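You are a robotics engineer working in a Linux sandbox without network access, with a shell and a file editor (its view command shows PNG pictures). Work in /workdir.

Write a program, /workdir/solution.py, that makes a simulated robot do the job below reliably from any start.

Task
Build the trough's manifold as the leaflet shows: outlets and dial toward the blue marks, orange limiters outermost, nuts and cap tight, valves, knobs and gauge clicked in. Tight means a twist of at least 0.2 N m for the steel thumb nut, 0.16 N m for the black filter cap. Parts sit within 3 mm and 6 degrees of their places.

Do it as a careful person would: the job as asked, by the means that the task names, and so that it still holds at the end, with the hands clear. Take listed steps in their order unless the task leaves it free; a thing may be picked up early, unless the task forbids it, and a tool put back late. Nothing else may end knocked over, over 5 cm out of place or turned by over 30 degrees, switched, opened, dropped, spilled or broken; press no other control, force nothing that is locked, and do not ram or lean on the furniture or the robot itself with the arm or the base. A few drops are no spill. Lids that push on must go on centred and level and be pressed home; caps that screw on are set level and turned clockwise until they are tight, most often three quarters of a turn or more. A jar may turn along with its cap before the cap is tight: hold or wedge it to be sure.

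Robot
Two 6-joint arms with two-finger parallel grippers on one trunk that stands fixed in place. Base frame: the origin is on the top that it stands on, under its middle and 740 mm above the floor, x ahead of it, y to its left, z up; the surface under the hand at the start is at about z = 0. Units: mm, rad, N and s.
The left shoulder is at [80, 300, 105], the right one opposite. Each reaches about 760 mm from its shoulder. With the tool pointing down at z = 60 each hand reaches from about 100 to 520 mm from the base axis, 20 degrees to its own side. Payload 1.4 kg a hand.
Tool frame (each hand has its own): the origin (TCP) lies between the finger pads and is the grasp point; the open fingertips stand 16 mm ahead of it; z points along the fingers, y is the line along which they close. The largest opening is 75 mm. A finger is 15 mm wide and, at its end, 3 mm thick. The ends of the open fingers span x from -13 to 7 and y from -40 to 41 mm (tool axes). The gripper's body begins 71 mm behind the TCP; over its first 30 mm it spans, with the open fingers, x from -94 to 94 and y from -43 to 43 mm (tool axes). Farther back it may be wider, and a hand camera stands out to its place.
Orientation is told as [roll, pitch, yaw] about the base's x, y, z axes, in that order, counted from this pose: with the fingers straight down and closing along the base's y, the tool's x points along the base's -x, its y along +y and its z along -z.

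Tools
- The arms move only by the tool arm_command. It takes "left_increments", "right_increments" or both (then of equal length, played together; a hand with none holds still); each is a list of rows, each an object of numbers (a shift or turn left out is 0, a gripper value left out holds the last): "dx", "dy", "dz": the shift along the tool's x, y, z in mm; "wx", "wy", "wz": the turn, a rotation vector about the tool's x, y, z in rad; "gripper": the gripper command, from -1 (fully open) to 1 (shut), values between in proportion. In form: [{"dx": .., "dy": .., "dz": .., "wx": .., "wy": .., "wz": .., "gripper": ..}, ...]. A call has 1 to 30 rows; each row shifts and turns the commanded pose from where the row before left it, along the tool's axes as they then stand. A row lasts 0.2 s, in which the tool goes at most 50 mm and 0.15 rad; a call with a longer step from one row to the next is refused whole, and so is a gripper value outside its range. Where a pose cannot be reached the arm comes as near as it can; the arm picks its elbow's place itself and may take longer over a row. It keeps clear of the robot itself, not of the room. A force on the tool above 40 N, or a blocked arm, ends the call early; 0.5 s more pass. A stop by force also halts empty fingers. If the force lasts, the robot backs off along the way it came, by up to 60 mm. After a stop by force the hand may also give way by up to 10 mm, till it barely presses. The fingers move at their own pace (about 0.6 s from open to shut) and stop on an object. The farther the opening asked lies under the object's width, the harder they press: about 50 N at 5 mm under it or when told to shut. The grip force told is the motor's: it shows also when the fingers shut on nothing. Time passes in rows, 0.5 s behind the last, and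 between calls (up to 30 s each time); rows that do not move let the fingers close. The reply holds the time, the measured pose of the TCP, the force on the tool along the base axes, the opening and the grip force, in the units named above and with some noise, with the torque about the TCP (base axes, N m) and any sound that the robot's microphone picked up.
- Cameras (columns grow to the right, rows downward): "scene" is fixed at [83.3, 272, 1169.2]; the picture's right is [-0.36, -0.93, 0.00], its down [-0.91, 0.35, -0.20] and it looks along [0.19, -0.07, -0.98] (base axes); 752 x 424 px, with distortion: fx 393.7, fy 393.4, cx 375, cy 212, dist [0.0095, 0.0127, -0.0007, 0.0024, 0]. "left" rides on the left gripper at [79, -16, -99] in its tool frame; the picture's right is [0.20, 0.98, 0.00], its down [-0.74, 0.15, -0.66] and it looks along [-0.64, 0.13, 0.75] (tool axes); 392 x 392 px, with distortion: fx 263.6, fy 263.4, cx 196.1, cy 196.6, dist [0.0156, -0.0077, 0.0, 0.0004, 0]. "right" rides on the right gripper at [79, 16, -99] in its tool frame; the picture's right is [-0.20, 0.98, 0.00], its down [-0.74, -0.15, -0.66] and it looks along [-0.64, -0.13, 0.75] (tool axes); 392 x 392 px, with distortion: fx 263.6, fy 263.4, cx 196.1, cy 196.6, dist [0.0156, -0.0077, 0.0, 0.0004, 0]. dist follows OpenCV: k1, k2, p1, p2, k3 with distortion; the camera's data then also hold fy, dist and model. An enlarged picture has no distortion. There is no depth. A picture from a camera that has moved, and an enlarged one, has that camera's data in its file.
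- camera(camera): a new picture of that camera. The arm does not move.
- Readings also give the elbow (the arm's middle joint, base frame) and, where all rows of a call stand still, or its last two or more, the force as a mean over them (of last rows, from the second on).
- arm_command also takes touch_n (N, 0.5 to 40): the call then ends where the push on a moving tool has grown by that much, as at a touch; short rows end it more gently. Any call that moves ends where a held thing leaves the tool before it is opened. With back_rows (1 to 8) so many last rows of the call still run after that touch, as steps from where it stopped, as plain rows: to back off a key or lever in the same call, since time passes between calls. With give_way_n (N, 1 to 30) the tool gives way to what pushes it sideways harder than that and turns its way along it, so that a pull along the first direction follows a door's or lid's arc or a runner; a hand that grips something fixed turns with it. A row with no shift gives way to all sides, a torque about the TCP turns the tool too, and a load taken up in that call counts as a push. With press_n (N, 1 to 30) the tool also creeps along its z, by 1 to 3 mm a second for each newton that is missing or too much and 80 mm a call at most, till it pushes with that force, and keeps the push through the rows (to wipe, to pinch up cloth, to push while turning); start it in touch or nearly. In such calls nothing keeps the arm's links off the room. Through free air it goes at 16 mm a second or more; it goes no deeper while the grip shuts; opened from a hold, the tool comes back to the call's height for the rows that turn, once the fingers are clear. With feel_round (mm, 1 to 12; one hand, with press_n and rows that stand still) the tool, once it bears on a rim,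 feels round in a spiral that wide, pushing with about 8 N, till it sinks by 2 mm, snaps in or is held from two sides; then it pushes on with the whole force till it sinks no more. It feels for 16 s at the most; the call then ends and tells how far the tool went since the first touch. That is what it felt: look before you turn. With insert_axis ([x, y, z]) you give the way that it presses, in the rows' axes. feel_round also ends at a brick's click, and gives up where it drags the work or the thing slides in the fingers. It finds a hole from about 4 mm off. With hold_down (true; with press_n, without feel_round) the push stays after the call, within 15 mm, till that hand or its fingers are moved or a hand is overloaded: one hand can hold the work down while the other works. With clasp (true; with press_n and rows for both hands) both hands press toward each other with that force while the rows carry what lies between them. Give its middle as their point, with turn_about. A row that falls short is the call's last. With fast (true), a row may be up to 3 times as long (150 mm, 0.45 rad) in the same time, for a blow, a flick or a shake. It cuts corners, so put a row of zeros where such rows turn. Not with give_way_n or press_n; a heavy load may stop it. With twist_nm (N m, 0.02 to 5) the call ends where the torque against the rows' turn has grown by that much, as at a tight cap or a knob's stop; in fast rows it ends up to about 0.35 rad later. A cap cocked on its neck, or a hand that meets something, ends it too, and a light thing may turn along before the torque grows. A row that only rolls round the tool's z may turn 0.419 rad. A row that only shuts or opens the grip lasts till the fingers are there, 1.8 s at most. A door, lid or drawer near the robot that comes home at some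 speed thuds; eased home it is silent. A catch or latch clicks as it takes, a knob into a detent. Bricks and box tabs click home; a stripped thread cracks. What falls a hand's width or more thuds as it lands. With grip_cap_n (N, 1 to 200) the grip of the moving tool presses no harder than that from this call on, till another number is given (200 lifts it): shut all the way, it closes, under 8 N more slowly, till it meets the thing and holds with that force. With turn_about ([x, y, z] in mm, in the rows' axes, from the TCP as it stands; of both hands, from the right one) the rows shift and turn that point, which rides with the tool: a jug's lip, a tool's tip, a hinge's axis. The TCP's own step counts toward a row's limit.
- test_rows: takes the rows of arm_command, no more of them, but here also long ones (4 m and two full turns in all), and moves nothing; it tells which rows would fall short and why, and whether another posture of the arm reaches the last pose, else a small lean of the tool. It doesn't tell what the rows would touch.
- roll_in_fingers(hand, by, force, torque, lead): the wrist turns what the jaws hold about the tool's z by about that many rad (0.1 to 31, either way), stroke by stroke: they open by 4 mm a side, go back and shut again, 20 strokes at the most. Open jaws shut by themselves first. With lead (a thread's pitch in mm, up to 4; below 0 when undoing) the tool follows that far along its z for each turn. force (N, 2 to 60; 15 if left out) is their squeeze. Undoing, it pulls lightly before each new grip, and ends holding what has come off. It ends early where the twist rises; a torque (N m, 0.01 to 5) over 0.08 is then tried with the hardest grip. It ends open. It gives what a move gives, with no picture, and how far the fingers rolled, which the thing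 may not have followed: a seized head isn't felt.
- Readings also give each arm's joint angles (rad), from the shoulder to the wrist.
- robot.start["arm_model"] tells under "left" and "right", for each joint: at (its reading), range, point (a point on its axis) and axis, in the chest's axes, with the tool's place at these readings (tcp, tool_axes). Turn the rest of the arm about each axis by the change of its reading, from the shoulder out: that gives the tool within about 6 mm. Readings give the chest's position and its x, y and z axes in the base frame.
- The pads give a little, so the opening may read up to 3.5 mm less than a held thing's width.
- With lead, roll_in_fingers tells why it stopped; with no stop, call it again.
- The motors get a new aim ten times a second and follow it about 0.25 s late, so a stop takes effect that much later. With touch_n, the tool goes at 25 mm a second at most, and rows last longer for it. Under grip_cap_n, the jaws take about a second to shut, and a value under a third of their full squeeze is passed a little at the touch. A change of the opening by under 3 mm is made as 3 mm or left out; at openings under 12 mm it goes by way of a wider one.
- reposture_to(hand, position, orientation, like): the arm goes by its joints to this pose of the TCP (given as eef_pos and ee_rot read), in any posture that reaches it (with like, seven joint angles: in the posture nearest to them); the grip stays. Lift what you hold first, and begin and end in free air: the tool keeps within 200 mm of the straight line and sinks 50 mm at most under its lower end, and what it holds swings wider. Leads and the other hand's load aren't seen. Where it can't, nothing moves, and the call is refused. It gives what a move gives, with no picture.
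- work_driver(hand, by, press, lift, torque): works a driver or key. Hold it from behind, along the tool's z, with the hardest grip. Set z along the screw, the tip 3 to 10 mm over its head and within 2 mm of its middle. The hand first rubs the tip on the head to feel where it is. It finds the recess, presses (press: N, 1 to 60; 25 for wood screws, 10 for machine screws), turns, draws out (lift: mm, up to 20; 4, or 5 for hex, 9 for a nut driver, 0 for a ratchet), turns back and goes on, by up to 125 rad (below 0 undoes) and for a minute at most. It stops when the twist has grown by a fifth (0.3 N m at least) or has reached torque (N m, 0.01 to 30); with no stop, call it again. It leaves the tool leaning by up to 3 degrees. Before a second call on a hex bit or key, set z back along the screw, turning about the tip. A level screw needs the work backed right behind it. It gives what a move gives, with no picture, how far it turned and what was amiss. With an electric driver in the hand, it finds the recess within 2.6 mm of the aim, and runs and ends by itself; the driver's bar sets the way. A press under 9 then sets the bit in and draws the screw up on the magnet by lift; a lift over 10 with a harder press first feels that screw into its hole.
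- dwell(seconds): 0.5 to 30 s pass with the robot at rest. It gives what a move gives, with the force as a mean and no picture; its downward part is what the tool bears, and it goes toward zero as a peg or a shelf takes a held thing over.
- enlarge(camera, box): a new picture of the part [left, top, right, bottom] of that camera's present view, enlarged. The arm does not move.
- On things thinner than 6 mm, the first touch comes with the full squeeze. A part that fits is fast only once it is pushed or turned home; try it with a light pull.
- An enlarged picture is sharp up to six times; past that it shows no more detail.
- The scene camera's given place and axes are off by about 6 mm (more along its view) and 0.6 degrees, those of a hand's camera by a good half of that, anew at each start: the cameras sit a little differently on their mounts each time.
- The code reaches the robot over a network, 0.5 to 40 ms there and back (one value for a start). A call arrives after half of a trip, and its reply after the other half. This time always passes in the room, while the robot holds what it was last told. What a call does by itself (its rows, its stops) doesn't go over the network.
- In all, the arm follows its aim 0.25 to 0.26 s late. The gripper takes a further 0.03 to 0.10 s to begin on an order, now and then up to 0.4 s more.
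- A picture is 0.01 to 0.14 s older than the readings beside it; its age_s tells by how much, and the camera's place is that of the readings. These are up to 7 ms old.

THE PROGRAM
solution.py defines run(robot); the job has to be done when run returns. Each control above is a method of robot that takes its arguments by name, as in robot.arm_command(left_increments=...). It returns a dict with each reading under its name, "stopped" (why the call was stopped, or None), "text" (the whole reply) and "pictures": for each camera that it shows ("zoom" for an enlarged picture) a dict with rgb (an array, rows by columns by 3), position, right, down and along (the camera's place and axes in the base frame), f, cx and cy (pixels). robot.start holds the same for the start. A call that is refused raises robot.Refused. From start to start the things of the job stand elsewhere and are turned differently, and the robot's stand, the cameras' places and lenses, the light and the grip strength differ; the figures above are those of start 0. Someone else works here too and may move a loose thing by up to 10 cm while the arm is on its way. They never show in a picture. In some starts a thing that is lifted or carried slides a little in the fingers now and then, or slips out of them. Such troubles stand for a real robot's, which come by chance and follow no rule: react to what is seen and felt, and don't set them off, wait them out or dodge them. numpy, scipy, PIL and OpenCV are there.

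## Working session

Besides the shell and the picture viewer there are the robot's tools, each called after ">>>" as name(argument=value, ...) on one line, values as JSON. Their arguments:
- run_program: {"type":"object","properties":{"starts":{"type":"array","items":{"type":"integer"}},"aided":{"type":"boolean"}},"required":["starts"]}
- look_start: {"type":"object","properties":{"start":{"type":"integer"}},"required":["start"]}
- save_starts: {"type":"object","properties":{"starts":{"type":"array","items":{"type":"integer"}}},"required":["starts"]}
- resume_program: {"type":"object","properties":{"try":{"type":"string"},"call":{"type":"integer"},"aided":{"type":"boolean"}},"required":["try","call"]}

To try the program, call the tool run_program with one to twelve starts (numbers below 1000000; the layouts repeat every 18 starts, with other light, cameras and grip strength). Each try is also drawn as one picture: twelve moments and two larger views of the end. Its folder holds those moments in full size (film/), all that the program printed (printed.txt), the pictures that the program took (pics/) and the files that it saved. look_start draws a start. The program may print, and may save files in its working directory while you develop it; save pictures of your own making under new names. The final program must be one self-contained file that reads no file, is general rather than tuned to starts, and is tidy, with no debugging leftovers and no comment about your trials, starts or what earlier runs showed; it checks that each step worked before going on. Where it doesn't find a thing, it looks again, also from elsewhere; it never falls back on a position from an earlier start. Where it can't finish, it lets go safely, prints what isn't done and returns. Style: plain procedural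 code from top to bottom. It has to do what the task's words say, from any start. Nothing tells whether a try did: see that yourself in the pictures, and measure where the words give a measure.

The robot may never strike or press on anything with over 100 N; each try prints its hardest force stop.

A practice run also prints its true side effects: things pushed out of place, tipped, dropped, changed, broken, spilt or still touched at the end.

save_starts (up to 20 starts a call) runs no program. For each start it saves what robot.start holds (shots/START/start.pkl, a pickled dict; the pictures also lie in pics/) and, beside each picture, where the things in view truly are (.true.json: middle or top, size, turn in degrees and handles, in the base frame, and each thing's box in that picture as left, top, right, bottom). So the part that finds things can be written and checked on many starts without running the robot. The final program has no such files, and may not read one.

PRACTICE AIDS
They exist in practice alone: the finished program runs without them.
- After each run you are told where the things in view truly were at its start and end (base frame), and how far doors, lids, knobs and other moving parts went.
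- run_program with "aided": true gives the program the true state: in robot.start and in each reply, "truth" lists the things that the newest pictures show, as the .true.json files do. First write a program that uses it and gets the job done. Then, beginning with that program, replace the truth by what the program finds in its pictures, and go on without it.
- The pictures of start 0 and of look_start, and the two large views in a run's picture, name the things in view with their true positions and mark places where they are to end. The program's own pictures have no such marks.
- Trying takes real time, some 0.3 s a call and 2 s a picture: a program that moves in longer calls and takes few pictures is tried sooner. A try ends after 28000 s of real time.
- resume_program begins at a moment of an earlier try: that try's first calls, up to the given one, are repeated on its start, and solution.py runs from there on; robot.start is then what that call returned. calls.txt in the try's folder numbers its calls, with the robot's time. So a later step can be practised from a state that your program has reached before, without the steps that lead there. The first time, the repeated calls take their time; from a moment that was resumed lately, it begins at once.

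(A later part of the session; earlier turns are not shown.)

```bash
cd /workdir; cat src/p2_move.py
```

```text
# ---------------------------------------------------------------- what the arms must not hit

# Balls that fill a finger: x, z, radius, and the gap they should keep.
FINGER_BALLS = np.array([
    [5.5, 14.5, 1.5, 0], [0, 14.5, 1.5, 0], [-6.5, 14.5, 1.5, 0],
    [4.5, 6, 2.5, 0], [-4, 6, 2.5, 0], [-13, 6, 2.5, 1], [4, -2, 3, 0], [-8, -2, 3, 0], [-19, -2, 3, 1],
    [3, -10, 4, 0], [-11, -10, 4, 0], [-25, -10, 4, 2], [1, -22, 6, 1], [-16, -22, 6, 1], [-33, -22, 6, 2],
    [-1, -36, 8, 2], [-22, -36, 8, 2], [-44, -36, 8, 3], [-3, -52, 10, 3], [-30, -52, 10, 3],
    [-58, -52, 10, 3], [-4, -66, 11, 3], [-74, -60, 10, 3], [-89, -64, 10, 3]])
# Balls round the gripper's body and its camera: x, y toward the camera's side, z, radius.
BODY_BALLS = np.array([
    [-22, 22, -84, 30], [-22, -22, -84, 30], [-68, 22, -84, 30], [-68, -22, -84, 30],
    [-44, 0, -120, 40], [-44, 0, -165, 44], [79, 17, -109, 24], [48, 13, -114, 16], [18, 10, -124, 16]])
# The few balls of the hand that suffice for keeping clear of the robot itself.
COARSE = np.r_[0, 2, 9, 15, 21, 23, 24, 26, 33, 39, 45, 47:55]
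PARKED = np.array([0.3, -0.75, 1.75, 1.4, 0, 0])
# How far behind the board the leaflet stands, how it leans back, and half its width.
LEAFLET_FOOT, LEAFLET_LEAN, LEAFLET_HALF = 210, 0.7, 210


def hand_balls(arm, width, load):
    """Middles (in the tool's axes) and radii of the hand and of what it carries."""
    x, z, radius, gap = FINGER_BALLS.T
    fingers = [np.stack([x, side * (width / 2 + radius), z, radius + gap], 1) for side in (1, -1)]
    balls = np.vstack(fingers + [BODY_BALLS * [1, -arm.side, 1, 1]] + ([] if load is None else [load]))
    return balls[:, :3], balls[:, 3]


def arm_balls(arm, q, width, load=None):
    """Middles and radii of the hand, its load, the wrist, the forearm and the upper arm."""
    places, axes, p, R = chain(arm, q)
    middles, radii = hand_balls(arm, width, load)
    hand = p[..., None, :] + middles @ np.swapaxes(R, -1, -2)
    wrist = places[..., 4:5, :] - 48 * axes[..., 4:5, :]
    weights = np.array([[0, 0, 1], [0, .25, .75], [0, .5, .5], [0, .75, .25], [0, 1, 0],
                        [.2, .8, 0], [.4, .6, 0], [.6, .4, 0], [.8, .2, 0], [1, 0, 0]])
    links = weights @ places[..., 1:4, :]
    return np.concatenate([hand, wrist, links], -2), np.r_[radii, 44, [50] * 5, 42, 42, 44, 50, 54]


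def block(a, b, radius, top):
    """An obstacle: all that lies within radius of the stretch a-b, up to a height."""
    return np.r_[a[:2], b[:2], radius, top]


def block_gaps(points, blocks):
    """The distance of each point to the nearest block; 200 where none is near."""
    flat = points.reshape(-1, 3)
    gap = np.full(len(flat), 200.0)
    x, y, z = np.ascontiguousarray(flat.T)
    for ax, ay, bx, by, radius, top in blocks:
        dx, dy = bx - ax, by - ay
        near = np.flatnonzero((z < top + 80) & (abs(x - ax - dx / 2) < abs(dx) / 2 + radius + 80)
                              & (abs(y - ay - dy / 2) < abs(dy) / 2 + radius + 80))
        u, v = x[near] - ax, y[near] - ay
        along = np.clip((u * dx + v * dy) / (dx * dx + dy * dy + 1e-9), 0, 1)
        beside, above = np.hypot(u - along * dx, v - along * dy) - radius, z[near] - top
        outside = np.hypot(np.maximum(beside, 0), np.maximum(above, 0))
        gap[near] = np.minimum(gap[near], outside + np.minimum(np.maximum(beside, above), 0))
    return gap.reshape(points.shape[:-1])


def room_gaps(points):
    """The distance of each point to the bench top, the walls and the leaflet."""
    gap = points[..., 2]
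    if world.bench is None:
        return gap
    x, y, z = np.moveaxis((points - world.bench.p) @ world.bench.R, -1, 0)
    before = (LEAFLET_FOOT - 6 + LEAFLET_LEAN * z - x) / np.hypot(1, LEAFLET_LEAN)
    leaflet = np.maximum(np.maximum(before, abs(y - world.leaflet_y) - LEAFLET_HALF - 5), z - 280)
    return np.minimum(np.minimum(gap, leaflet), np.minimum(570 - y, 400 - x))


def own_gap(arm, q, width):
    """How far the arm keeps from where the robot, going by its motors, would stop it to protect itself."""
    some = np.r_[COARSE, -11:0]
    middles, radii = arm_balls(arm.told, motor_angles(arm, q), width)
    middles, radii = middles[..., some, :], radii[some]
    other_middles, other_radii = (values[some] for values in arm_balls(arm.other.told, arm.other.parked, 75))
    hand, hand_radii = middles[..., :-11, :], radii[:-11]
    feet = np.minimum(block_gaps(hand, foot_blocks(arm)) - 7, block_gaps(hand, foot_blocks(arm.other)) - 28)
    own = length(hand[..., None, :] - middles[..., None, -5:, :]) - hand_radii[:, None] - radii[-5:] - 3
    other = length(middles[..., :-5, None, :] - other_middles) - radii[:-5, None] - other_radii - 45
    refused = [150 * (abs(q - posture).max(-1) - 0.2) for posture in arm.refused]
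    return np.min([(feet - hand_radii).min(-1), own.min((-1, -2)), other.min((-1, -2))] + refused, 0)


def clearance(arm, q, width, load=None, skip=()):
    """The least gap between the arm and anything else, the other arm being parked."""
    middles, radii = arm_balls(arm, q, width, load)
    gaps = np.minimum(room_gaps(middles), block_gaps(middles, obstacles(skip))) - radii
    return np.minimum(gaps[..., :-4].min(-1), own_gap(arm, q, width))


def room_for(arm, p, R, width, load=None, skip=()):
    """Joint angles and clearance for many tool poses; the clearance is -99 where out of reach."""
    q = solve(arm, p, R)
    gap = np.full(len(q), -99.0)
    reached = joint_margin(arm, q) > 0
    if reached.any():
        gap[reached] = clearance(arm, q[reached], width, load, skip)
    return q, gap


# ---------------------------------------------------------------- moving

# For each joint: how far it lags through friction, and its stiffness in N mm per rad.
STICTION = np.array([0.007, 0.016, 0.015, 0.012, 0.009, 0.008])
STIFFNESS = np.array([80, 80, 80, 10, 10, 10]) * 1000.0
SHOULDER_JOINT = np.eye(6)[1]


def take_readings(reply):
    """Keeps what a reply tells of both arms."""
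    for arm in world.arms:
        R = Rotation.from_euler("xyz", reply[arm.name + "_ee_rot"]).as_matrix() @ DOWN
        arm.read = solve(arm.told, np.array(reply[arm.name + "_eef_pos"]), R)
        arm.width, arm.squeeze = reply[arm.name + "_grip_width"], reply[arm.name + "_grip_force"]
        locate(arm)
    world.reply = reply
    world.heard += reply["text"]


def locate(arm):
    """Works out where the hand truly is."""
    arm.q = true_angles(arm, arm.read)
    arm.p, arm.R = tool_pose(arm, arm.q)


def rows_between(arm, a, b, stride):
    """Rows that take the command from the motor angles a to b."""
    (pa, pb), (Ra, Rb) = tool_pose(arm, [a, b])
    count = max(length(pb - pa) / stride, length(turn_vector(Ra.T @ Rb)) / 0.14, abs(b - a).max() / 0.2)
    for count in range(int(count) + 1, 999):
        p, R = tool_pose(arm, np.linspace(a, b, count + 1))
        back = np.swapaxes(R[:-1], 1, 2)
        shifts, turns = apply(back, np.diff(p, axis=0)), turn_vector(back @ R[1:])
        if length(shifts).max() < 49 and length(turns).max() < 0.148:
            return [dict(zip(("dx", "dy", "dz", "wx", "wy", "wz"), map(float, row)))
                    for row in np.hstack([shifts, turns])]


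def command(arm, rows, **options):
    """Plays rows and tells whether they ran to their end; if not, the arm goes on from where it stands."""
    try:
        take_readings(world.robot.arm_command(**{arm.name + "_increments": rows}, **options))
    except world.robot.Refused as refusal:
        arm.aim = arm.read.copy()
        raise Trouble(refusal) from refusal
    if "would meet" in world.reply["text"]:
        arm.refused.append(arm.q)
    if world.reply["stopped"] or "out of reach" in world.reply["text"]:
        trace("  halted", world.reply["stopped"], [l for l in world.reply["text"].split("\n") if "reach" in l], arm.read.round(2).tolist())
        arm.aim = arm.read.copy()
        return False
    return True


def send(arm, aims, stride=45, opening=None):
    """Leads the motors through the given angles."""
    rows = []
    for aim in aims:
        rows += rows_between(arm, arm.aim, aim, stride)
        arm.aim = np.array(aim)
    if opening is not None:
        rows[0]["gripper"] = float(1 - opening / 37.5)
    calls = -(-len(rows) // 30)
    for i in range(calls):
        some = rows[i * len(rows) // calls:(i + 1) * len(rows) // calls]
        if not command(arm, some):
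            raise Trouble(world.reply["stopped"] or "the %s arm fell short" % arm.name)


def set_opening(arm, opening, squeeze=200):
    """Moves the fingers alone."""
    command(arm, [{"gripper": float(1 - opening / 37.5)}], grip_cap_n=squeeze)


def rest(seconds):
    take_readings(world.robot.dwell(seconds=seconds))


def aim_for(arm, q, push=0.0):
    """The command that holds the joints truly at q, bearing the load and pushing down with a force."""
    places, axes, p, _ = chain(arm, q)
    push = push - (WEIGHTS[arm.held.part.kind] if arm.held else 0)
    return motor_angles(arm, q) + (np.cross(p[..., None, :] - places, -push * Z) * axes).sum(-1) / STIFFNESS


def eased_aim(arm, share):
    """The command, drawn back to within a share of the joints' friction from where the arm rests."""
    aim = aim_for(arm, arm.q)
    return aim + np.clip(arm.aim - aim, -share * STICTION, share * STICTION)


def line_to(arm, p, R=None, step=12):
    """True joint angles along the straight way from the tool's pose to another."""
    vector = np.zeros(3) if R is None else turn_vector(arm.R.T @ R)
    share = np.linspace(0, 1, int(max(length(p - arm.p) / step, length(vector) / 0.13)) + 2)[1:, None]
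    return solve(arm, arm.p + share * (p - arm.p), arm.R @ turn(share * vector))


def glide(arm, path, push=0.0, **options):
    """Goes along true joint angles as far as they can be reached, making up for the joints' friction."""
    path = path[:np.cumprod(joint_margin(arm, path) > -0.02).sum()]
    if len(path):
        steps = np.diff(np.vstack([arm.q, path]), axis=0)
        send(arm, aim_for(arm, path, push) + 0.8 * STICTION * np.tanh(steps / 0.003), **options)


def way_is_clear(arm, stations, width, load, margin):
    """Whether the joints can run from station to station with a margin; near the ends it may be smaller."""
    q = np.vstack([np.linspace(a, b, int(abs(b - a).max() / 0.05) + 2)
                   for a, b in zip(stations, stations[1:])])
    margins = joint_margin(arm, q)
    if margins.min() < min(margins[0], 0) - 0.03:
        return False
    gap = clearance(arm, q, width, load)
    gone = np.r_[0, np.cumsum(length(np.diff(tool_pose(arm, q)[0], axis=0)))]
    needed = np.minimum(gap[0] + gone * margin / 150, gap[-1] + (gone[-1] - gone) * margin / 150) - 3
    return bool((gap > np.minimum(needed, margin)).all())


def travel(arm, goal, opening=None):
    """Takes the arm through free air to the true joint angles goal."""
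    if joint_margin(arm, goal) < -0.03:
        raise Trouble("a pose is out of reach")
    if goal is not arm.parked and world.bench is not None:
        park(arm.other)
    start, load, width = arm.q, load_balls(arm), max(arm.width, opening or 0)
    arm.aim = eased_aim(arm, 1.5)

    def raised(q, lift):
        return q - SHOULDER_JOINT * lift / max(length(tool_pose(arm, q)[0][:2] - arm.base[:2]), 200)

    def drawn_in(q):
        return np.r_[q[0], PARKED[1:4], q[4:] * [0.3, 1]]

    ways = [[start, goal]]
    ways += [[start, raised(start, a), raised(goal, b), goal]
             for a, b in ((30, 30), (70, 30), (30, 70), (80, 80), (130, 130), (190, 190))]
    ways += [[start, raised(start, a), drawn_in(start), drawn_in(goal), raised(goal, b), goal]
             for a in (70, 0) for b in (70, 0)]
    for _ in range(60):
        middle = np.clip((start + goal) / 2 + world.random.normal(0, 0.45, 6), LOW + 0.3, HIGH - 0.1)
        lifts = world.random.uniform(0, 110, 2)
        ways.append([start, raised(start, lifts[0]), middle, raised(goal, lifts[1]), goal])
    for margin in (22, 12, 5):
        for way in ways:
            if way_is_clear(arm, way, width, load, margin):
                send(arm, aim_for(arm, np.array(way[1:])), opening=opening)
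                arm.came_from = goal
                return
    raise Trouble("no free way for the %s arm" % arm.name)


def choose_parking(arm):
    """Turns the arm's parking posture away from the other arm, as far as the wall leaves room."""
    postures = np.array([np.r_[arm.side * yaw, PARKED[1:]] for yaw in np.arange(0.8, -0.1, -0.1)])
    middles, radii = arm_balls(arm, postures, 75)
    arm.parked = postures[np.minimum((room_gaps(middles) - radii).min(1), 10).argmax()]


def park(arm):
    """Draws the arm in, high over its own base."""
    if not is_parked(arm):
        travel(arm, arm.parked)


def is_parked(arm):
    return abs(arm.q - arm.parked).max() < 0.2


def settle(arm, q):
    """Goes to the true angles q with a dying shake that frees the joints from their friction.

    Where they then come to rest also tells where the command really is.
    """
    aim = aim_for(arm, q)
    swings = np.linspace(1.7, 0.3, 10) * (-1.0) ** np.arange(10)
    send(arm, [aim + 0.8 * STICTION * np.tanh((q - arm.q) / STICTION)], stride=14)
    send(arm, [aim + s * STICTION * [1, 1, -1, 1, 1, 1] for s in swings] + [aim])
    arm.aim = aim + 0.7 * (arm.q - q)
    trace("  settled", arm.p - tool_pose(arm, q)[0], ((arm.q - q) * 1000).round())


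def reach_of(arm, q):
    """How far the tool goes down for one rad of the shoulder."""
    places, axes, p, _ = chain(arm, q)
    return -np.cross(axes[..., 1, :], p - places[..., 1, :])[..., 2]


def over(arm, q, height):
    """The angles so much higher up: straight up where the arm can, else by the shoulder alone."""
    p, R = tool_pose(arm, q)
    straight = solve(arm, p + height * Z, R)
    swung = q - SHOULDER_JOINT * (height / np.maximum(reach_of(arm, q), 60))[..., None]
    can = (joint_margin(arm, straight) > 0.02) & (straight[..., 2] > BENT)
    can &= own_gap(arm, straight, 45) > 4
    return np.where(can[..., None], straight, swung)


def poise(arm, p, R, height, within):
    """Comes to rest so high over a pose that the shoulder alone can take the hand down to it."""
    q = solve(arm, p, R)
    if joint_margin(arm, q) < -0.01:
        raise Trouble("a pose is out of reach")
    above = q - SHOULDER_JOINT * height / reach_of(arm, q)
    for attempt in range(4):
        lowered = tool_pose(arm, arm.q + SHOULDER_JOINT * (arm.p[2] - p[2]) / reach_of(arm, q))
        miss = length((lowered[0] - p)[:2]) + 100 * abs(turn_vector(lowered[1] @ R.T)[2])
        if miss < within * (1 + attempt / 4) and abs(arm.p[2] - p[2] - height) < 4:
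            return
        if attempt > 1 and length(arm.p - tool_pose(arm, above)[0]) > 8:
            raise Trouble("something holds the %s hand up" % arm.name)
        settle(arm, above)


def sink(arm, height, tries=3):
    """Lowers the tool to a height by the shoulder alone."""
    for attempt in range(tries):
        left = arm.p[2] - height
        if left > 0.7:
            aim = arm.aim + SHOULDER_JOINT * left / reach_of(arm, arm.q)
            aim[1] += 0 if attempt else aim_for(arm, arm.q)[1] - arm.aim[1] + 0.8 * STICTION[1]
            send(arm, [aim], stride=5)


def rise(arm, height):
    """Takes the hand up or, where the robot refuses that, back the way it came."""
    way = over(arm, arm.q, height) - arm.q
    try:
        glide(arm, arm.q + way * [[0.1], [0.4], [1]], stride=20)
    except Trouble:
        if arm.held and is_empty(arm):
            raise
        glide(arm, np.linspace(arm.q, arm.came_from, 4)[1:], stride=20)


def push_down(arm, q, force):
    """Presses down, or pulls up, with a force on what the hand touches at the true angles q."""
    aim = aim_for(arm, q, force)
    send(arm, [aim + 0.8 * STICTION * np.tanh((aim - aim_for(arm, q)) / STICTION)], stride=10)
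```

```bash
cd /workdir; cat src/p8_handle.py
```

```text
# ---------------------------------------------------------------- taking parts

def levelled(R):
    """A lying part's axes, turned about its z so that its x points down."""
    return R @ rot(2, heading(-R[2]))


def note_rest(part, p, R):
    """Keeps where a part rests on the bench."""
    if part.kind == "pipe":
        R = rot(2, heading(R[:, 0]))
    elif abs(R[2, 2]) > 0.95 and part.kind != "gauge":
        R = np.eye(3) if R[2, 2] > 0 else DOWN
    elif part.kind == "gauge" and abs(R[2, 1]) > 0.7:
        R = levelled(R) @ ON_RIM
    elif abs(R[2, 2]) < 0.8:
        R = levelled(R)
    part.p, part.R, part.seat, part.trusted = p, R, None, False


def close_up_of(arm, kind, p, R, spare):
    if kind == "pipe":
        return close_up(arm, p + R @ [0, OUTLET_Y[0], 40], 110)
    return close_up(arm, middle_of(kind, p, R), length(SIZES[kind]) / 2 + spare)


def seen_at(arm, kind, p, R, within=8, covers=(), height_doubt=1.5):
    """The fit of a part in a close-up of the pose at which it is expected."""
    view = close_up_of(arm, kind, p, R, 6 + within)
    tilt = 0.012 if abs(R[2, 2]) > 0.95 else 0.04
    fit = find_shape(view, SHAPES[kind], [(p, R)], within, [6, 6, height_doubt, tilt, tilt, 0.1], covers)
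    trace("  see", kind, fit.p - p, round(fit.share, 2), round(fit.colour, 2), round(fit.count))
    return fit


def lose(part, last):
    """Notes that a part is somewhere near the place where it last was."""
    part.p, part.last = None, last * [1, 1, 0]


def photograph(point):
    """Takes new photos of the bench round a point."""
    world.photos = []
    forget_looks()
    for arm in world.arms:
        sweep(arm, bench_cells(point, 300), 4, world.pipe)


def search(part):
    """Looks for a part that is not where it was, first near that place, then all over. Tells whether it is found."""
    if part.kind == "pipe":
        photograph(part.last)
        find_pipe()
        return True
    forget_looks()
    world.sightings = []
    near, far = sorted(world.arms, key=lambda arm: length(arm.base - part.last))
    for arm, radius, count, needed in [(near, 40, 2, 10), (far, 40, 1, 10), (near, 200, 4, 10), (far, 200, 3, 7),
                                       (near, 2000, 12, 7), (far, 2000, 12, 0)]:
        sweep(arm, bench_cells(part.last, radius), count, part)
        for sighting in attested():
            if sighting.kind == part.kind and sighting.support > needed and not is_known(sighting.middle):
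                trace("  found", part.kind, sighting.pose[0], sighting.tilt, radius, round(sighting.support), round(sighting.weight))
                note_rest(part, *sighting.pose)
                part.trusted = length((part.p - part.last)[:2]) < 10
                return True
    return False


def gripped(pose, grip):
    """The tool's pose for a grip on a part at a pose."""
    return pose[0] + pose[1] @ grip.p, pose[1] @ grip.R


def come_near(arm, p, R, opening=None):
    """Takes the hand to a little way before a pose, from where its camera sees what lies there."""
    backs = np.array([p - back * R[:, 2] + lift * Z for back, lift in ((42, 4), (30, 16), (15, 30))])
    q, gap = room_for(arm, backs, R, max(arm.width, opening or 0), load_balls(arm))
    q = q[(gap > 3) & (joint_margin(arm, q) > 0.01) & (q[:, 2] > BENT)]
    goal = q[0] if len(q) else over(arm, solve(arm, p, R), HOVER)
    travel(arm, goal, opening)
    settle(arm, goal)
    rest(0.5)


def come_down(arm, p, R):
    """Lowers the hand to a pose, then eases the command so that the hand does not creep on."""
    poise(arm, p, R, 8, 2)
    sink(arm, p[2])
    trace("  sunk", (arm.p - p) @ R)
    send(arm, [eased_aim(arm, 0.4)])
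    trace("  down", (arm.p - p) @ R)


def shut_on(arm, part, width, least=None):
    """Shuts the fingers and checks that they have met something of that width, or at least so wide."""
    set_opening(arm, 0, GRIPS[part.kind][1])
    trace("  gripped", part.kind, arm.width, arm.squeeze)
    if not (least or width) - 4 < arm.width + 1.5 < width + 4:
        raise Trouble("the fingers missed the %s" % part.kind)


def take(move):
    """Looks at a part from near by, grips it and lifts it.

    A part that does not show from there is gripped only once a search has found it in that same place.
    """
    arm, part, grip = move.arm, move.part, move.grip
    trace(part.kind, arm.name, round(move.merit, 1), part.p, round(tilt_of(part.R)), round(tilt_of(move.goal[1])), round(tilt_of(-move.start[1] @ move.grip.R)), round(tilt_of(-move.goal[1] @ move.grip.R)), world.reply["t"])
    come_near(arm, *gripped(move.start, grip), grip.width + grip.play)
    fit = seen_at(arm, part.kind, part.p, part.R)
    before = part.R
    if fit.share > 0.55 and fit.count > 45:
        note_rest(part, fit.p, fit.R)
    elif not part.trusted:
        lose(part, part.p)
        raise Trouble("the %s is not where it had been" % part.kind)
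    start = part.p, part.R @ before.T @ move.start[1]
    come_down(arm, *gripped(start, grip))
    lose(part, part.p)
    shut_on(arm, part, grip.width, grip.least)
    arm.held = Record(part=part, p=(start[0] - arm.p) @ arm.R, R=arm.R.T @ start[1],
                      width=arm.width, grip=grip, origin=start)
    rise(arm, HOVER)
    rest(0.5)
    measure_held(arm)


def held_pose(arm):
    return arm.p + arm.R @ arm.held.p, arm.R @ arm.held.R


def hand_pose(arm, p, R):
    """The tool's pose that puts the held part at a pose."""
    R = R @ arm.held.R.T
    return p - R @ arm.held.p, R


def is_empty(arm):
    return arm.width < 0.5 * arm.held.width


def measure_held(arm):
    """Sees how the part sits in the fingers, in which it may have slid or turned. Tells whether it showed."""
    held, kind = arm.held, arm.held.part.kind
    if is_empty(arm):
        raise Trouble("the %s slipped out of the fingers" % kind)
    view = close_up_of(arm, kind, *held_pose(arm), 12)
    view.p, view.R = (view.p - view.tool_p) @ view.tool_R, view.tool_R.T @ view.R
    view.tool_p, view.tool_R = np.zeros(3), np.eye(3)
    spread = [3, 3, 3, 0.03, 0.06, 0.03]
    fit = find_shape(view, SHAPES[kind], [(held.p, held.R)], 6, spread)
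    if fit.share < 0.7:
        turns = rot(1, np.arange(-0.6, 0.61, 0.15))
        slid = find_shape(view, SHAPES[kind], [(12 * Z + T @ (held.p - 12 * Z), T @ held.R) for T in turns], 14, spread)
        fit = slid if slid.share > fit.share + 0.08 else fit
    trace("  held", fit.p - held.p, (turn_vector(fit.R @ held.R.T) * 1000).round(), round(fit.share, 2), round(fit.count), arm.width)
    if fit.share > 0.45:
        held.p, held.R = fit.p, fit.R
    return fit.share > 0.45


# ---------------------------------------------------------------- setting parts down

def let_go(arm, spare=11):
    """Opens the fingers a little and goes up."""
    if arm.held:
        part = arm.held.part
        part.p, part.R = held_pose(arm)
    if arm.squeeze > 4:
        set_opening(arm, min(arm.width + spare, 75))
    arm.held = None
    rise(arm, HOVER)
    rest(0.5)


def lay_down(arm, p, R):
    """Sets the held part on the bench, where it may roll and so has to be looked for anew."""
    part, planned = arm.held.part, gripped((p, R), arm.held.grip)
    travel(arm, over(arm, solve(arm, *planned), HOVER))
    rest(0.5)
    measure_held(arm)
    hand_p, hand_R = hand_pose(arm, p, R)
    if room_for(arm, hand_p[None], hand_R, arm.width + 8, skip=[part])[1][0] < -2:
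        hand_p, hand_R = planned
    poise(arm, hand_p, hand_R, 8, 5)
    sink(arm, hand_p[2] - 1.5, tries=2)
    let_go(arm, 15)
    lose(part, part.p)


def fetch(parts, goals):
    """Gets one of these parts into a hand that can take it to one of the goals. Returns that move."""
    for _ in range(6):
        found = [part for part in parts if part.p is not None or search(part)]
        move = best_of(direct_move(part, goals) for part in found if not has_fallen_over(part))
        relay = None
        if move is None or move.merit < 1.5 + 2 * world.unrest:
            relay = best_of(relay_move(part, goals) for part in ([move.part] if move else found))
        if move is None and relay is None:
            relay = best_of(rough_move(part) for part in found)
        if relay and (move is None or relay.merit > move.merit + 0.3):
            take(relay)
            lay_down(relay.arm, *relay.goal)
        elif move:
            take(move)
            return move
        else:
            break
    raise Trouble("no %s can be taken to its place" % parts[0].kind)


# ---------------------------------------------------------------- setting parts in

# For each kind: how far past the rim of its site the hand takes it, and the depth that shows it to be in.
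DEPTHS = {"pipe": (24, 18), "nut": (10, 7.5), "filter": (18, 12), "cap": (4.5, 3.8),
          "limiter": (7, 5.3), "valve": (6, 4.3), "knob": (8, 5.5), "gauge": (6, 4.3)}


def assembly(with_board=False):
    """All that has been set on the board and can be seen, as (shape, p, R)."""
    built = [(SHAPES[part.kind], part.p, part.R) for part in world.parts if part.placed and part.kind != "limiter"]
    return built + [(SHAPES["board"], world.board.p, world.board.R)] * with_board


def site_at(y, z):
    """A point on the line through the studs, with the shape of the things round it."""
    point, R = on_board(0, y, z), world.board.R
    things = assembly(with_board=y in LUG_Y or not world.pipe.placed)
    form = joined([(form, (p - point) @ R, R.T @ axes) for form, p, axes in things], 200)
    return Record(form=form, p=point, R=R, expected=point, doubt=5, radius=52, feet=np.zeros((1, 3)))


def measure_site(arm, site, cover):
    """Corrects a site's pose by a close-up, to agree with where this hand is taken to be. Tells whether it is known."""
    view = close_up(arm, site.p, site.radius)
    spread = [site.doubt, site.doubt, min(site.doubt, 2), 0.005, 0.005, 0.007]
    fit = find_shape(view, site.form, [(site.expected, world.board.R)], 2 * site.doubt, spread, [cover])
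    trace("  site", fit.p - site.p, (turn_vector(fit.R @ site.R.T) * 1000).round(), round(fit.share, 2), round(fit.count))
    if fit.share > 0.45 and fit.count * fit.share > 14:
        site.p, site.R = fit.p, fit.R
        if site.doubt > 1:
            site.expected, site.doubt = fit.p, 1
    return site.doubt == 1


def find_site(arm, site, cover):
    if not measure_site(arm, site, cover):
        world.board.in_doubt = True
        raise Trouble("the board is not where it had been")


def depths_in(arm, site):
    """How far each foot of the held part has gone below a site."""
    p, R = held_pose(arm)
    return (site.p - p + site.feet @ (site.R - R).T)[:, 2]


def rock(arm):
    """Turns the held pipe to and fro about the upright, so that a lug that bears on its stud slips over it."""
    turns = rot(2, 0.09 * np.sin(np.arange(1, 25) * np.pi / 6) * np.linspace(0.6, 1, 24))
    glide(arm, solve(arm, arm.p, turns @ arm.R), push=0.7 * WEIGHTS["pipe"])


def stir(arm):
    """Slides the held part to and fro every way under a light push, so that it drops in."""
    steps = np.arange(1, 49)
    way = apply(rot(2, steps * np.pi / 24), X) * 4 * np.sin(steps * np.pi / 3)[:, None]
    glide(arm, solve(arm, arm.p + way, arm.R), push=2.5)


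def lower_in(arm, site, depth):
    """Lowers the held part by depth into a site, as far as it goes lightly. Returns the depth reached."""
    entry = depth if depth < 7.5 else 6
    sink(arm, arm.p[2] + depths_in(arm, site).mean() - entry, tries=2)
    trace("  entry", depths_in(arm, site))
    if depths_in(arm, site).min() > 3 and depth > entry + 1:
        glide(arm, line_to(arm, arm.p + (depths_in(arm, site).mean() - depth) * Z, step=4), push=1, stride=5)
        trace("  depth", depths_in(arm, site))
    return depths_in(arm, site).min()


def set_in(arm, site, R):
    """Lowers the held part into a site, and tries anew where it stays on the rim or slips down beside it."""
    kind, bias = arm.held.part.kind, np.zeros(3)
    depth, needed = DEPTHS[kind]
    come_near(arm, *hand_pose(arm, site.p, R))
    for offset in (0, 0, 2 * X, -2 * X, 2 * Y, -2 * Y):
        for within in (4, 1):
            if not measure_held(arm):
                raise Trouble("the %s sits badly in the fingers" % kind)
            find_site(arm, site, (SHAPES[kind], *held_pose(arm)))
            poise(arm, *hand_pose(arm, site.p + bias + offset, site.R @ world.board.R.T @ R), 7, within)
        reached = lower_in(arm, site, depth)
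        if reached < needed:
            trace("  stir")
            rock(arm) if kind == "pipe" else stir(arm)
            reached = lower_in(arm, site, depth)
        aside = (held_pose(arm)[0] - site.p - bias) * [1, 1, 0]
        trace("  aside", aside[:2])
        if reached > needed and length(aside) < 4.5:
            return
        bias -= 3.5 * unit(aside) * (reached > needed)
        rise(arm, 14 + depths_in(arm, site).max())
        needed -= 0.3
    raise Trouble("the %s does not go in" % kind)
```

```bash
cd /workdir; cat src/p9_job.py
```

```text
# ---------------------------------------------------------------- setting parts on their sites

# For each kind, from the board's top: the rim that its foot passes, where the foot then rests, and where it ends.
HEIGHTS = {"pipe": (24, 0, 0), "nut": (24, 11.5, 4.3), "filter": (53, 26, 26), "cap": (53, 48.7, 44),
           "limiter": (54, 26, 26), "valve": (54, 46, 45), "knob": (82, 73, 72), "gauge": (54, 46, 45)}


def stand(part, y, height):
    """Notes that a part stands upright on the line through the studs."""
    yaw = heading(part.R[:, 0]) if part.kind == "gauge" else heading(world.board.R[:, 0])
    part.seat, part.p, part.R = (y, height), on_board(0, y, height), rot(2, yaw)


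def seen_standing(arm, part, site):
    """Tells whether a part shows on its measured site, and notes its height and its turn there."""
    (y, height), (_, loose, home) = part.seat, HEIGHTS[part.kind]
    fit = seen_at(arm, part.kind, site.p, part.R, 5, [(site.form, site.p, site.R)], 3)
    ray = unit(fit.p - camera_pose(arm, arm.read)[0])
    off = fit.p - site.p
    off -= ray * (off[:2] @ ray[:2]) / (ray[:2] @ ray[:2] + 0.05)
    trace("  stands", off, round(height + off[2], 1), round(tilt_of(fit.R), 1), round(np.degrees(heading(fit.R[:, 0] @ site.R)), 1))
    shows = fit.share > 0.5 and (fit.count > 20 if part.kind == "limiter" else fit.colour > 0.15)
    if not (shows and length(off[:2]) < 2.5 and home - 4 < height + off[2] < loose + 4):
        return False
    part.R = world.board.R @ site.R.T @ fit.R
    stand(part, y, height + off[2])
    site.p = site.p + off[2] * Z
    return True


def seen_stuck(arm, part, site):
    """Tells whether a part that should have dropped in shows askew in its socket's mouth, and notes it there."""
    form, foot = SHAPES[part.kind], site.p + (HEIGHTS[part.kind][0] - 5 - part.seat[1]) * Z
    poses = [(foot, turn(0.15 * way)) for way in (0 * X, X, -X, Y, -Y)]
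    fit = find_shape(close_up_of(arm, part.kind, foot, site.R, 14), form, poses, 5, [3, 3, 3, 0.15, 0.15, 0.1],
                     [(site.form, site.p, site.R)])
    trace("  stuck?", fit.p - foot, round(tilt_of(fit.R)), round(fit.share, 2), round(fit.colour, 2), round(fit.count))
    if is_clear(fit):
        part.p, part.R, part.seat, part.trusted = fit.p, fit.R, None, True
    return is_clear(fit)


def check_standing(part, arm=None, highest=np.inf):
    """Makes sure that a part stands on its site, by a look from where the hand is and by others if need be."""
    for from_way in [None] * (arm is not None) + [Z, unit(Z - 0.6 * X)]:
        arm = arm if from_way is None else look_at(part.p, 150, from_way)
        site = site_at(*part.seat)
        if measure_site(arm, site, (SHAPES[part.kind], part.p, part.R)) and seen_standing(arm, part, site):
            if part.seat[1] < highest:
                return
        elif part.kind in ("limiter", "filter") and seen_stuck(arm, part, site):
            raise Trouble("the %s has stuck in the mouth of its socket" % part.kind)
    if part.seat[1] < highest:
        world.board.in_doubt = site.doubt > 1
        lose(part, part.p)
    raise Trouble("the %s does not sit in its place" % part.kind)


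def set_on(step):
    """Brings a part to its site and lets go of it there."""
    rim, loose, _ = HEIGHTS[step.kind]
    goals = spun(on_board(0, step.y, rim - DEPTHS[step.kind][0]), world.board.R)
    move = fetch(loose_parts(step.kind, step.colour), goals)
    set_in(move.arm, site_at(step.y, rim), move.goal[1])
    let_go(move.arm)
    step.part, step.arm = move.part, move.arm
    stand(step.part, step.y, loose)


def set_pipe_on(step):
    """Sets the pipe over both studs, its outlets toward the blue marks."""
    pipe, site = world.pipe, site_at(0, HEIGHTS["pipe"][0])
    site.radius, site.feet = 150, np.outer(LUG_Y, Y)
    arm = fetch([pipe], only(site.p, site.R)).arm
    p, R = hand_pose(arm, site.p, site.R)
    sight = R @ arm.mount_R[:, 2] @ site.R
    too_flat = np.arctan2(sight[0], -sight[2]) - 0.7
    steeper = turn(np.outer([1, 0.75, 0.5], too_flat * site.R[:, 1])) @ R
    steeper = steeper[joint_margin(arm, solve(arm, p + 15 * Z, steeper)) > 0.02]
    if too_flat > 0.1 and len(steeper):
        come_near(arm, p + 15 * Z, steeper[0])
        find_site(arm, site, (SHAPES["pipe"], *held_pose(arm)))
    set_in(arm, site, world.board.R)
    let_go(arm)
    stand(pipe, 0, 0)
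    for y in LUG_Y:
        arm, site = look_at(on_board(0, y, 10), 170, unit(Z - 0.7 * X)), site_at(y, 0)
        site.radius = 80
        find_site(arm, site, (SHAPES["pipe"], pipe.p, pipe.R))
        form = joined([(SHAPES["pipe"], -y * Y, np.eye(3))])
        fit = find_shape(close_up(arm, site.p, 80), form, [(site.p, site.R)], 8, [4, 4, 2, 0.01, 0.01, 0.02])
        trace("  lug", fit.p - site.p, round(fit.share, 2), round(fit.count))
        if fit.share < 0.45 or length(fit.p - site.p) > 7:
            raise Trouble("the pipe does not lie over both studs")
    step.part = pipe


# ---------------------------------------------------------------- screwing and pressing

YAW_STEP = 0.13
# For each threaded kind: its pitch, the turn in rad that is more than enough, and the twist in N m that it needs.
THREADS = {"nut": (1.0, 70, 0.2), "cap": (1.5, 35, 0.16)}


def from_above(part, foot, yaws, lean=0.0):
    """The tool's poses for gripping a standing part from above."""
    R = rot(2, yaws) @ rot(1, lean) @ DOWN
    return foot + (GRIPS[part.kind][2] + 5) * Z - 11 * R[..., 2], R


def turning_spans(part, foot, width, leans=(0, -0.15, 0.15, -0.3, 0.3)):
    """The spans of yaws through which an open hand can turn clockwise round a standing part."""
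    spans = []
    for arm in world.arms:
        for lean in leans:
            yaws = heading(foot - arm.base) + np.arange(2, -2.01, -YAW_STEP)
            q, gap = room_for(arm, *from_above(part, foot, yaws, lean), width + 11, skip=[part])
            margin = joint_margin(arm, q)
            ends = np.flatnonzero(np.diff(np.r_[False, (gap > 1.5) & (margin > 0.04), False]))
            ease = np.minimum(gap / 9, 1) + np.minimum(margin / 0.3, 1) - length(foot - arm.base) / 500
            ease += world.unrest * world.random.random(len(yaws)) - 5 * abs(lean)
            spans += [Record(arm=arm, lean=lean, yaws=yaws[a:b], ease=ease[a:b]) for a, b in ends.reshape(-1, 2)]
    if not spans:
        raise Trouble("no hand can reach the %s from above" % part.kind)
    return spans


def come_over(span, part, yaw, width):
    """Brings the open hand over a standing part and sees its site. Returns where the part's foot is.

    A part that does not show from there is looked for once; if it is nowhere else, the grip will tell.
    """
    come_near(span.arm, *from_above(part, part.p, yaw, span.lean), width + 11)
    site = site_at(*part.seat)
    find_site(span.arm, site, (SHAPES[part.kind], part.p, part.R))
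    if not seen_standing(span.arm, part, site) and not part.trusted:
        part.trusted = True
        check_standing(part)
        return come_over(span, part, yaw, width)
    return site.p


def twist_of(arm):
    """The twist against a clockwise turn in N m, as told and as the lag of the roll joint shows it."""
    return np.array([world.reply[arm.name + "_ft_torque"][2], (arm.aim - arm.read)[5] * STIFFNESS[5] / 1000])


def turn_stroke(arm, part, p, yaws, lowest):
    """Turns the open hand back, grips and turns clockwise. Returns how often the twist was felt to be enough.

    The grip point p follows the part: down its thread, and sideways to where it has drawn the hand.
    """
    (width, _, _), (pitch, _, needed) = GRIPS[part.kind], THREADS[part.kind]
    path = solve(arm, p, rot(2, yaws) @ DOWN)
    glide(arm, np.vstack([path[path[:, 5] < arm.q[5]][::-1], path[:2]]))
    if length(arm.p - p) > 2.5:
        settle(arm, path[1])
        glide(arm, path[2:3])
    idle, felt, places = twist_of(arm), 0, [p.copy()]
    trace("   idle", arm.p - p)
    shut_on(arm, part, width)
    for piece in np.array_split(yaws[3:], len(yaws) // 8 + 1):
        p[2] = max(p[2] - pitch * len(piece) * YAW_STEP / (2 * np.pi), lowest)
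        try:
            glide(arm, solve(arm, p, rot(2, piece) @ DOWN), push=2)
        except Trouble:
            felt += (twist_of(arm) - idle)[0] > 1.1 * needed
            break
        trace("   twist", (twist_of(arm) - idle) * 100, idle * 100, arm.p - p)
        places.append(arm.p)
        felt += (twist_of(arm) - idle).min() > 1.1 * needed
        if felt == 2:
            break
    set_opening(arm, width + 11)
    p[:2] += 0.5 * (np.mean(places, 0) - p)[:2]
    return felt


def screw_tight(part):
    """Turns a nut or the cap down until it sits on its seat and the twist is enough."""
    width, home, enough = GRIPS[part.kind][0], HEIGHTS[part.kind][2], THREADS[part.kind][1]
    spans = turning_spans(part, on_board(0, part.seat[0], home), width, [0])
    span = max(spans, key=lambda span: len(span.yaws) + span.ease.mean() + 9 * world.unrest * world.random.random())
    arm, yaws = span.arm, span.yaws
    trace("screw", part.kind, arm.name, len(yaws))
    if len(yaws) < 7:
        raise Trouble("there is no room to turn the %s" % part.kind)
    p, R = from_above(part, come_over(span, part, np.median(yaws), width), np.median(yaws))
    lowest, felt = p[2] - part.seat[1] + home, 0
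    come_down(arm, p, R)
    for _ in range(int(enough / YAW_STEP / (len(yaws) - 3))):
        felt += turn_stroke(arm, part, p, yaws, lowest)
        if felt >= 2:
            break
    let_go(arm)
    stand(part, part.seat[0], home + p[2] - lowest)
    if felt < 2:
        raise Trouble("the %s is not tight" % part.kind)
    check_standing(part, arm, home + 2.7)


def press_home(arm, part):
    """Presses the gripped part down until it clicks, tries it with a light pull and lets go."""
    q, world.heard = arm.q.copy(), ""
    for force in (8, 14, 20, 25, 30, 34):
        push_down(arm, q, force)
        clicked = "snap" in world.heard or "click" in world.heard
        if clicked:
            break
    push_down(arm, q, 0)
    q, height = arm.q.copy(), arm.p[2]
    push_down(arm, q, -3)
    fast = arm.p[2] - height < 1.8
    trace("  pressed", force, clicked, round(arm.p[2] - height, 1))
    push_down(arm, q, 0)
    let_go(arm)
    if "pop" in world.heard or not (clicked or fast):
        raise Trouble("the %s did not click in" % part.kind)
    check_standing(part, arm)


def click_in(part):
    """Grips a valve or knob from above and presses it home."""
    width = GRIPS[part.kind][0]
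    span = max(turning_spans(part, part.p, width), key=lambda span: span.ease.max())
    yaw = span.yaws[span.ease.argmax()]
    come_down(span.arm, *from_above(part, come_over(span, part, yaw, width), yaw, span.lean))
    shut_on(span.arm, part, width)
    press_home(span.arm, part)


# ---------------------------------------------------------------- the gauge

def find_dial(gauge):
    """Looks at one face of the standing gauge, and makes its x point out of the white dial."""
    head = gauge.p + 42 * Z
    arm = look_at(head, 170, unit(0.8 * Z - gauge.R[:, 0] * np.sign(gauge.R[0, 0] + 1e-9)))
    site = site_at(*gauge.seat)
    find_site(arm, site, (SHAPES["gauge"], gauge.p, gauge.R))
    if not seen_standing(arm, gauge, site):
        check_standing(gauge)
        raise Trouble("the gauge was not seen")
    view = close_up(arm, site.p + 42 * Z, 30)
    side = unit(view.p - head) @ gauge.R[:, 0]
    rings = apply(rot(0, np.arange(60) * np.pi / 30), np.array([[[10.8, 0, 9]], [[9.7, 0, 19]]]) * np.sign(side))
    pixels = project(view, site.p + 42 * Z + rings @ gauge.R.T)
    face, bezel = np.median(sample(hues_of(view.rgb), pixels)[..., 2], 1)
    trace("  dial", round(side, 2), round(face - bezel, 2))
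    if abs(side) < 0.3:
        raise Trouble("the gauge's face was not seen")
    if (face > bezel + 0.5) != (side > 0):
        gauge.R = gauge.R @ rot(2, np.pi)


def dial_miss(gauge):
    """The turn that would bring the dial toward the blue marks."""
    return wrap(heading(-world.board.R[:, 0]) - heading(gauge.R[:, 0]))


def gauge_grips(gauge):
    """The ways to grip the standing gauge across its faces or its rim, and how far each can turn it."""
    grips = []
    for span in turning_spans(gauge, gauge.p, 40):
        for width, quarter in ((GAUGE_THICK, 1), (40, 0)):
            for yaw in heading(gauge.R[:, 0]) + np.arange(quarter - 6, 7, 2) * np.pi / 2:
                if span.yaws[-1] <= yaw <= span.yaws[0]:
                    for miss in dial_miss(gauge) + np.array([-2, 0, 2]) * np.pi:
                        by = np.clip(yaw + miss, span.yaws[-1], span.yaws[0]) - yaw
                        cost = 9 * abs(miss - by) + 0.1 * abs(by) + width / 100 - 0.1 * span.ease.mean()
                        grips.append(Record(span=span, yaw=yaw, width=width, by=by, cost=cost))
    if not grips:
        raise Trouble("no hand can turn the gauge")
    return grips


def aim_gauge(gauge):
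    """Turns the gauge in its socket until the dial faces the marks, then presses it home."""
    find_dial(gauge)
    for _ in range(6):
        grip = min(gauge_grips(gauge), key=lambda grip: grip.cost)
        arm, lean, before = grip.span.arm, grip.span.lean, dial_miss(gauge)
        foot = come_over(grip.span, gauge, grip.yaw, grip.width)
        trace("gauge", arm.name, round(grip.yaw, 2), lean, round(grip.by, 2), round(before, 3), round(dial_miss(gauge), 3))
        come_down(arm, *from_above(gauge, foot, grip.yaw - wrap(dial_miss(gauge) - before), lean))
        shut_on(arm, gauge, grip.width)
        yaws = grip.yaw + np.linspace(0, grip.by, int(abs(grip.by) / YAW_STEP) + 2)
        glide(arm, solve(arm, *from_above(gauge, foot, yaws[1:], lean)))
        gauge.R = rot(2, grip.by + wrap(dial_miss(gauge) - before)) @ gauge.R
        if abs(dial_miss(gauge)) < 0.02:
            press_home(arm, gauge)
            break
        let_go(arm)
    else:
        raise Trouble("the gauge does not turn")
    find_dial(gauge)
    if abs(dial_miss(gauge)) > 0.08:
        raise Trouble("the dial does not face the marks")


# ---------------------------------------------------------------- the job

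def leaflet_steps():
    order = [("pipe", "brass", 0)] + [("nut", "grey", y) for y in LUG_Y]
    order += [("filter", "grey", FILTER_Y), ("cap", "black", FILTER_Y)]
    order += [("limiter", colour, y) for colour, y in zip(("orange", "green", "green", "orange"), OUTLET_Y)]
    order += [("valve", "grey", y) for y in OUTLET_Y] + [("knob", "blue", y) for y in OUTLET_Y]
    order += [("gauge", "black", GAUGE_Y)]
    return [Record(kind=kind, colour=colour, y=y, part=None) for kind, colour, y in order]


def do_step(step):
    """Sets a part on its site, unless it stands there already, and fastens it."""
    if step.part is not None and step.part.p is None and not search(step.part):
        stand(step.part, step.y, HEIGHTS[step.kind][1])
    if step.part is None or step.part.seat is None:
        step.part = None
        set_pipe_on(step) if step.kind == "pipe" else set_on(step)
    if step.kind in THREADS:
        screw_tight(step.part)
    elif step.kind in ("valve", "knob"):
        click_in(step.part)
    elif step.kind == "gauge":
        aim_gauge(step.part)
    elif step.kind != "pipe":
        check_standing(step.part, None if world.unrest else step.arm)
    stand(step.part, step.y, HEIGHTS[step.kind][2])
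    step.part.placed = True


def find_board_again():
    """Finds the board with all that stands on it after it has been moved."""
    before = world.board
    photograph(before.p)
    find_board()
    measure_board()
    for part in world.parts:
        if part.p is not None and part.seat and length(part.p - before.p - before.R @ np.r_[0, part.seat]) < 1:
            part.p, part.R = on_board(0, *part.seat), world.board.R @ before.R.T @ part.R


def free_hands():
    """Leaves both hands empty and in free air; what is still held goes back to where it was taken."""
    rest(1.5)
    for arm in world.arms:
        if arm.held and is_empty(arm):
            lose(arm.held.part, arm.p)
            arm.held = None
        if clearance(arm, arm.q, arm.width, load_balls(arm)) < 15:
            rise(arm, HOVER) if arm.held else let_go(arm)
        if arm.held:
            lay_down(arm, *arm.held.origin)


def persist(action, *arguments):
    """Does something, and begins it anew from a safe state where it goes wrong."""
    for attempt in range(10):
        world.unrest = min(0.25 * attempt, 1)
        try:
            if attempt:
                free_hands()
                if world.board is not None and world.board.in_doubt:
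                    find_board_again()
            action(*arguments)
            return
        except Exception as trouble:
            print("Setback:", trouble)
    raise Trouble("too many setbacks")


def stand_clear():
    free_hands()
    for arm in world.arms:
        park(arm)


def run(robot):
    set_up(robot)
    steps = leaflet_steps()
    try:
        persist(survey)
        while steps:
            persist(do_step, steps[0])
            steps.pop(0)
        print("The manifold is built.")
    except Trouble:
        print("Not done:", ", ".join("%s %s" % (step.colour, step.kind) for step in steps))
    try:
        persist(stand_clear)
    except Trouble:
        print("The hands could not be drawn back.")
```

```bash
cd /workdir; ls -la --time-style=full-iso runs/041_start246 runs/041_start237 runs/041_start239 runs/041_start245 runs/041_start248 runs/041_start249 runs/041_start251 runs/041_start242 runs/041_start238| grep -v '^total' | head -90; for d in runs/041_*; do echo $d $(ls -t --time-style=full-iso -l $d/pics 2>/dev/null | sed -n '2p' | awk '{print $7}') $(ls -tr --time-style=full-iso -l $d/pics 2>/dev/null | sed -n '2p' | awk '{print $7}') $(tail -1 $d/calls.txt 2>/dev/null); done
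```

```text
runs/041_start237:
drwxr-xr-x   4 agent agent    4096 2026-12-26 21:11:14.688180896 +0000 .
drwxr-xr-x 144 agent agent    4096 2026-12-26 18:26:34.679875417 +0000 ..
-rw-r--r--   1 agent agent   65743 1970-01-01 00:00:00.000000000 +0000 calls.txt
drwxr-xr-x   2 agent agent    4096 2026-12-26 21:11:14.352180885 +0000 film
-rw-r--r--   1 agent agent 1538720 1970-01-01 00:00:00.000000000 +0000 film.png
drwxr-xr-x   2 agent agent   69632 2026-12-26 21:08:04.628175019 +0000 pics
-rw-r--r--   1 agent agent     601 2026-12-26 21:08:05.124175035 +0000 printed.txt
-rw-r--r--   1 agent agent  105967 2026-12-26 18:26:34.021802219 +0000 solution.py

runs/041_start238:
drwxr-xr-x   4 agent agent    4096 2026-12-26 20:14:55.744076423 +0000 .
drwxr-xr-x 144 agent agent    4096 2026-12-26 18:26:34.679875417 +0000 ..
-rw-r--r--   1 agent agent   38511 1970-01-01 00:00:00.000000000 +0000 calls.txt
drwxr-xr-x   2 agent agent    4096 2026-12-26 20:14:55.592076418 +0000 film
-rw-r--r--   1 agent agent 1418644 1970-01-01 00:00:00.000000000 +0000 film.png
drwxr-xr-x   2 agent agent   36864 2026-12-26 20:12:53.316072637 +0000 pics
-rw-r--r--   1 agent agent     107 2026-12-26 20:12:53.328072638 +0000 printed.txt
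-rw-r--r--   1 agent agent  105967 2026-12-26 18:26:01.277559982 +0000 solution.py

runs/041_start239:
drwxr-xr-x   4 agent agent   4096 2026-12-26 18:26:02.967874437 +0000 .
drwxr-xr-x 144 agent agent   4096 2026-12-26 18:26:34.679875417 +0000 ..
drwxr-xr-x   2 agent agent  69632 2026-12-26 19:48:21.024027116 +0000 .link
drwxr-xr-x   2 agent agent  45056 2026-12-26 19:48:21.012027115 +0000 pics
-rw-r--r--   1 agent agent    231 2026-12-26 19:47:15.252025082 +0000 printed.txt
-rw-r--r--   1 agent agent 105967 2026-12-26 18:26:02.432687539 +0000 solution.py

runs/041_start242:
drwxr-xr-x   4 agent agent    4096 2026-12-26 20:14:31.404075670 +0000 .
drwxr-xr-x 144 agent agent    4096 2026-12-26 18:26:34.679875417 +0000 ..
-rw-r--r--   1 agent agent   35581 1970-01-01 00:00:00.000000000 +0000 calls.txt
drwxr-xr-x   2 agent agent    4096 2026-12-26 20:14:31.272075666 +0000 film
-rw-r--r--   1 agent agent 1366861 1970-01-01 00:00:00.000000000 +0000 film.png
drwxr-xr-x   2 agent agent   32768 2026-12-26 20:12:40.332072236 +0000 pics
-rw-r--r--   1 agent agent      59 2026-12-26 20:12:40.344072236 +0000 printed.txt
-rw-r--r--   1 agent agent  105967 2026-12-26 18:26:34.687695243 +0000 solution.py

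runs/041_start245:
drwxr-xr-x   4 agent agent   4096 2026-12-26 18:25:41.563873775 +0000 .
drwxr-xr-x 144 agent agent   4096 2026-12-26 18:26:34.679875417 +0000 ..
drwxr-xr-x   2 agent agent  20480 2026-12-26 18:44:54.819909432 +0000 .link
drwxr-xr-x   2 agent agent  12288 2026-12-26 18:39:50.027575969 +0000 pics
-rw-r--r--   1 agent agent      0 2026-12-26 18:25:41.535948446 +0000 printed.txt
-rw-r--r--   1 agent agent 105967 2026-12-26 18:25:41.007083638 +0000 solution.py

runs/041_start246:
drwxr-xr-x   4 agent agent    4096 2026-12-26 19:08:05.239952422 +0000 .
drwxr-xr-x 144 agent agent    4096 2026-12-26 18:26:34.679875417 +0000 ..
-rw-r--r--   1 agent agent   12550 1970-01-01 00:00:00.000000000 +0000 calls.txt
drwxr-xr-x   2 agent agent    4096 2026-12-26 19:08:05.163952420 +0000 film
-rw-r--r--   1 agent agent 1442005 1970-01-01 00:00:00.000000000 +0000 film.png
drwxr-xr-x   2 agent agent   28672 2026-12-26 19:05:19.499947298 +0000 pics
-rw-r--r--   1 agent agent      42 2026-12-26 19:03:44.487944360 +0000 printed.txt
-rw-r--r--   1 agent agent  105967 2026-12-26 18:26:04.205856609 +0000 solution.py

runs/041_start248:
drwxr-xr-x   4 agent agent   4096 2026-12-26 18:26:05.359874511 +0000 .
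drwxr-xr-x 144 agent agent   4096 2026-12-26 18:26:34.679875417 +0000 ..
drwxr-xr-x   2 agent agent  69632 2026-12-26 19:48:14.828026924 +0000 .link
drwxr-xr-x   2 agent agent  36864 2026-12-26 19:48:14.828026924 +0000 pics
-rw-r--r--   1 agent agent      0 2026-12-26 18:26:05.341384741 +0000 printed.txt
-rw-r--r--   1 agent agent 105967 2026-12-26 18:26:04.821514465 +0000 solution.py

runs/041_start249:
drwxr-xr-x   4 agent agent   4096 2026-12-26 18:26:30.159875277 +0000 .
drwxr-xr-x 144 agent agent   4096 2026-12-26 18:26:34.679875417 +0000 ..
drwxr-xr-x   2 agent agent  69632 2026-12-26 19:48:21.024027116 +0000 .link
drwxr-xr-x   2 agent agent  24576 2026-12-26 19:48:21.012027115 +0000 pics
-rw-r--r--   1 agent agent     46 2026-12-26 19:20:37.787975690 +0000 printed.txt
-rw-r--r--   1 agent agent 105967 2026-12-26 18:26:29.618565043 +0000 solution.py

runs/041_start251:
drwxr-xr-x   4 agent agent    4096 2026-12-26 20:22:32.292090539 +0000 .
drwxr-xr-x 144 agent agent    4096 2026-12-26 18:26:34.679875417 +0000 ..
-rw-r--r--   1 agent agent   40151 1970-01-01 00:00:00.000000000 +0000 calls.txt
drwxr-xr-x   2 agent agent    4096 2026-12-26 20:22:32.116090533 +0000 film
-rw-r--r--   1 agent agent 1463317 1970-01-01 00:00:00.000000000 +0000 film.png
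drwxr-xr-x   2 agent agent   36864 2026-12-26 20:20:29.536086743 +0000 pics
-rw-r--r--   1 agent agent      91 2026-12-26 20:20:29.548086743 +0000 printed.txt
-rw-r--r--   1 agent agent  105967 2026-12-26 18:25:40.402499242 +0000 solution.py
runs/041_start236 00:00:00.000000000 00:00:00.000000000 1674 2658.6 s arm_command
runs/041_start237 00:00:00.000000000 00:00:00.000000000 2872 4835.6 s arm_command
runs/041_start238 00:00:00.000000000 00:00:00.000000000 1670 2747.2 s arm_command
runs/041_start239 00:00:00.000000000 00:00:00.000000000
runs/041_start242 00:00:00.000000000 00:00:00.000000000 1535 2552.7 s arm_command
runs/041_start244 00:00:00.000000000 00:00:00.000000000 1498 2465.1 s arm_command
runs/041_start245 00:00:00.000000000 00:00:00.000000000
runs/041_start246 00:00:00.000000000 00:00:00.000000000 612 728.7 s dwell
runs/041_start247 00:00:00.000000000 00:00:00.000000000 1585 2652.1 s arm_command
runs/041_start248 00:00:00.000000000 00:00:00.000000000
runs/041_start249 00:00:00.000000000 00:00:00.000000000
runs/041_start251 00:00:00.000000000 00:00:00.000000000 1726 2834.3 s arm_command
```

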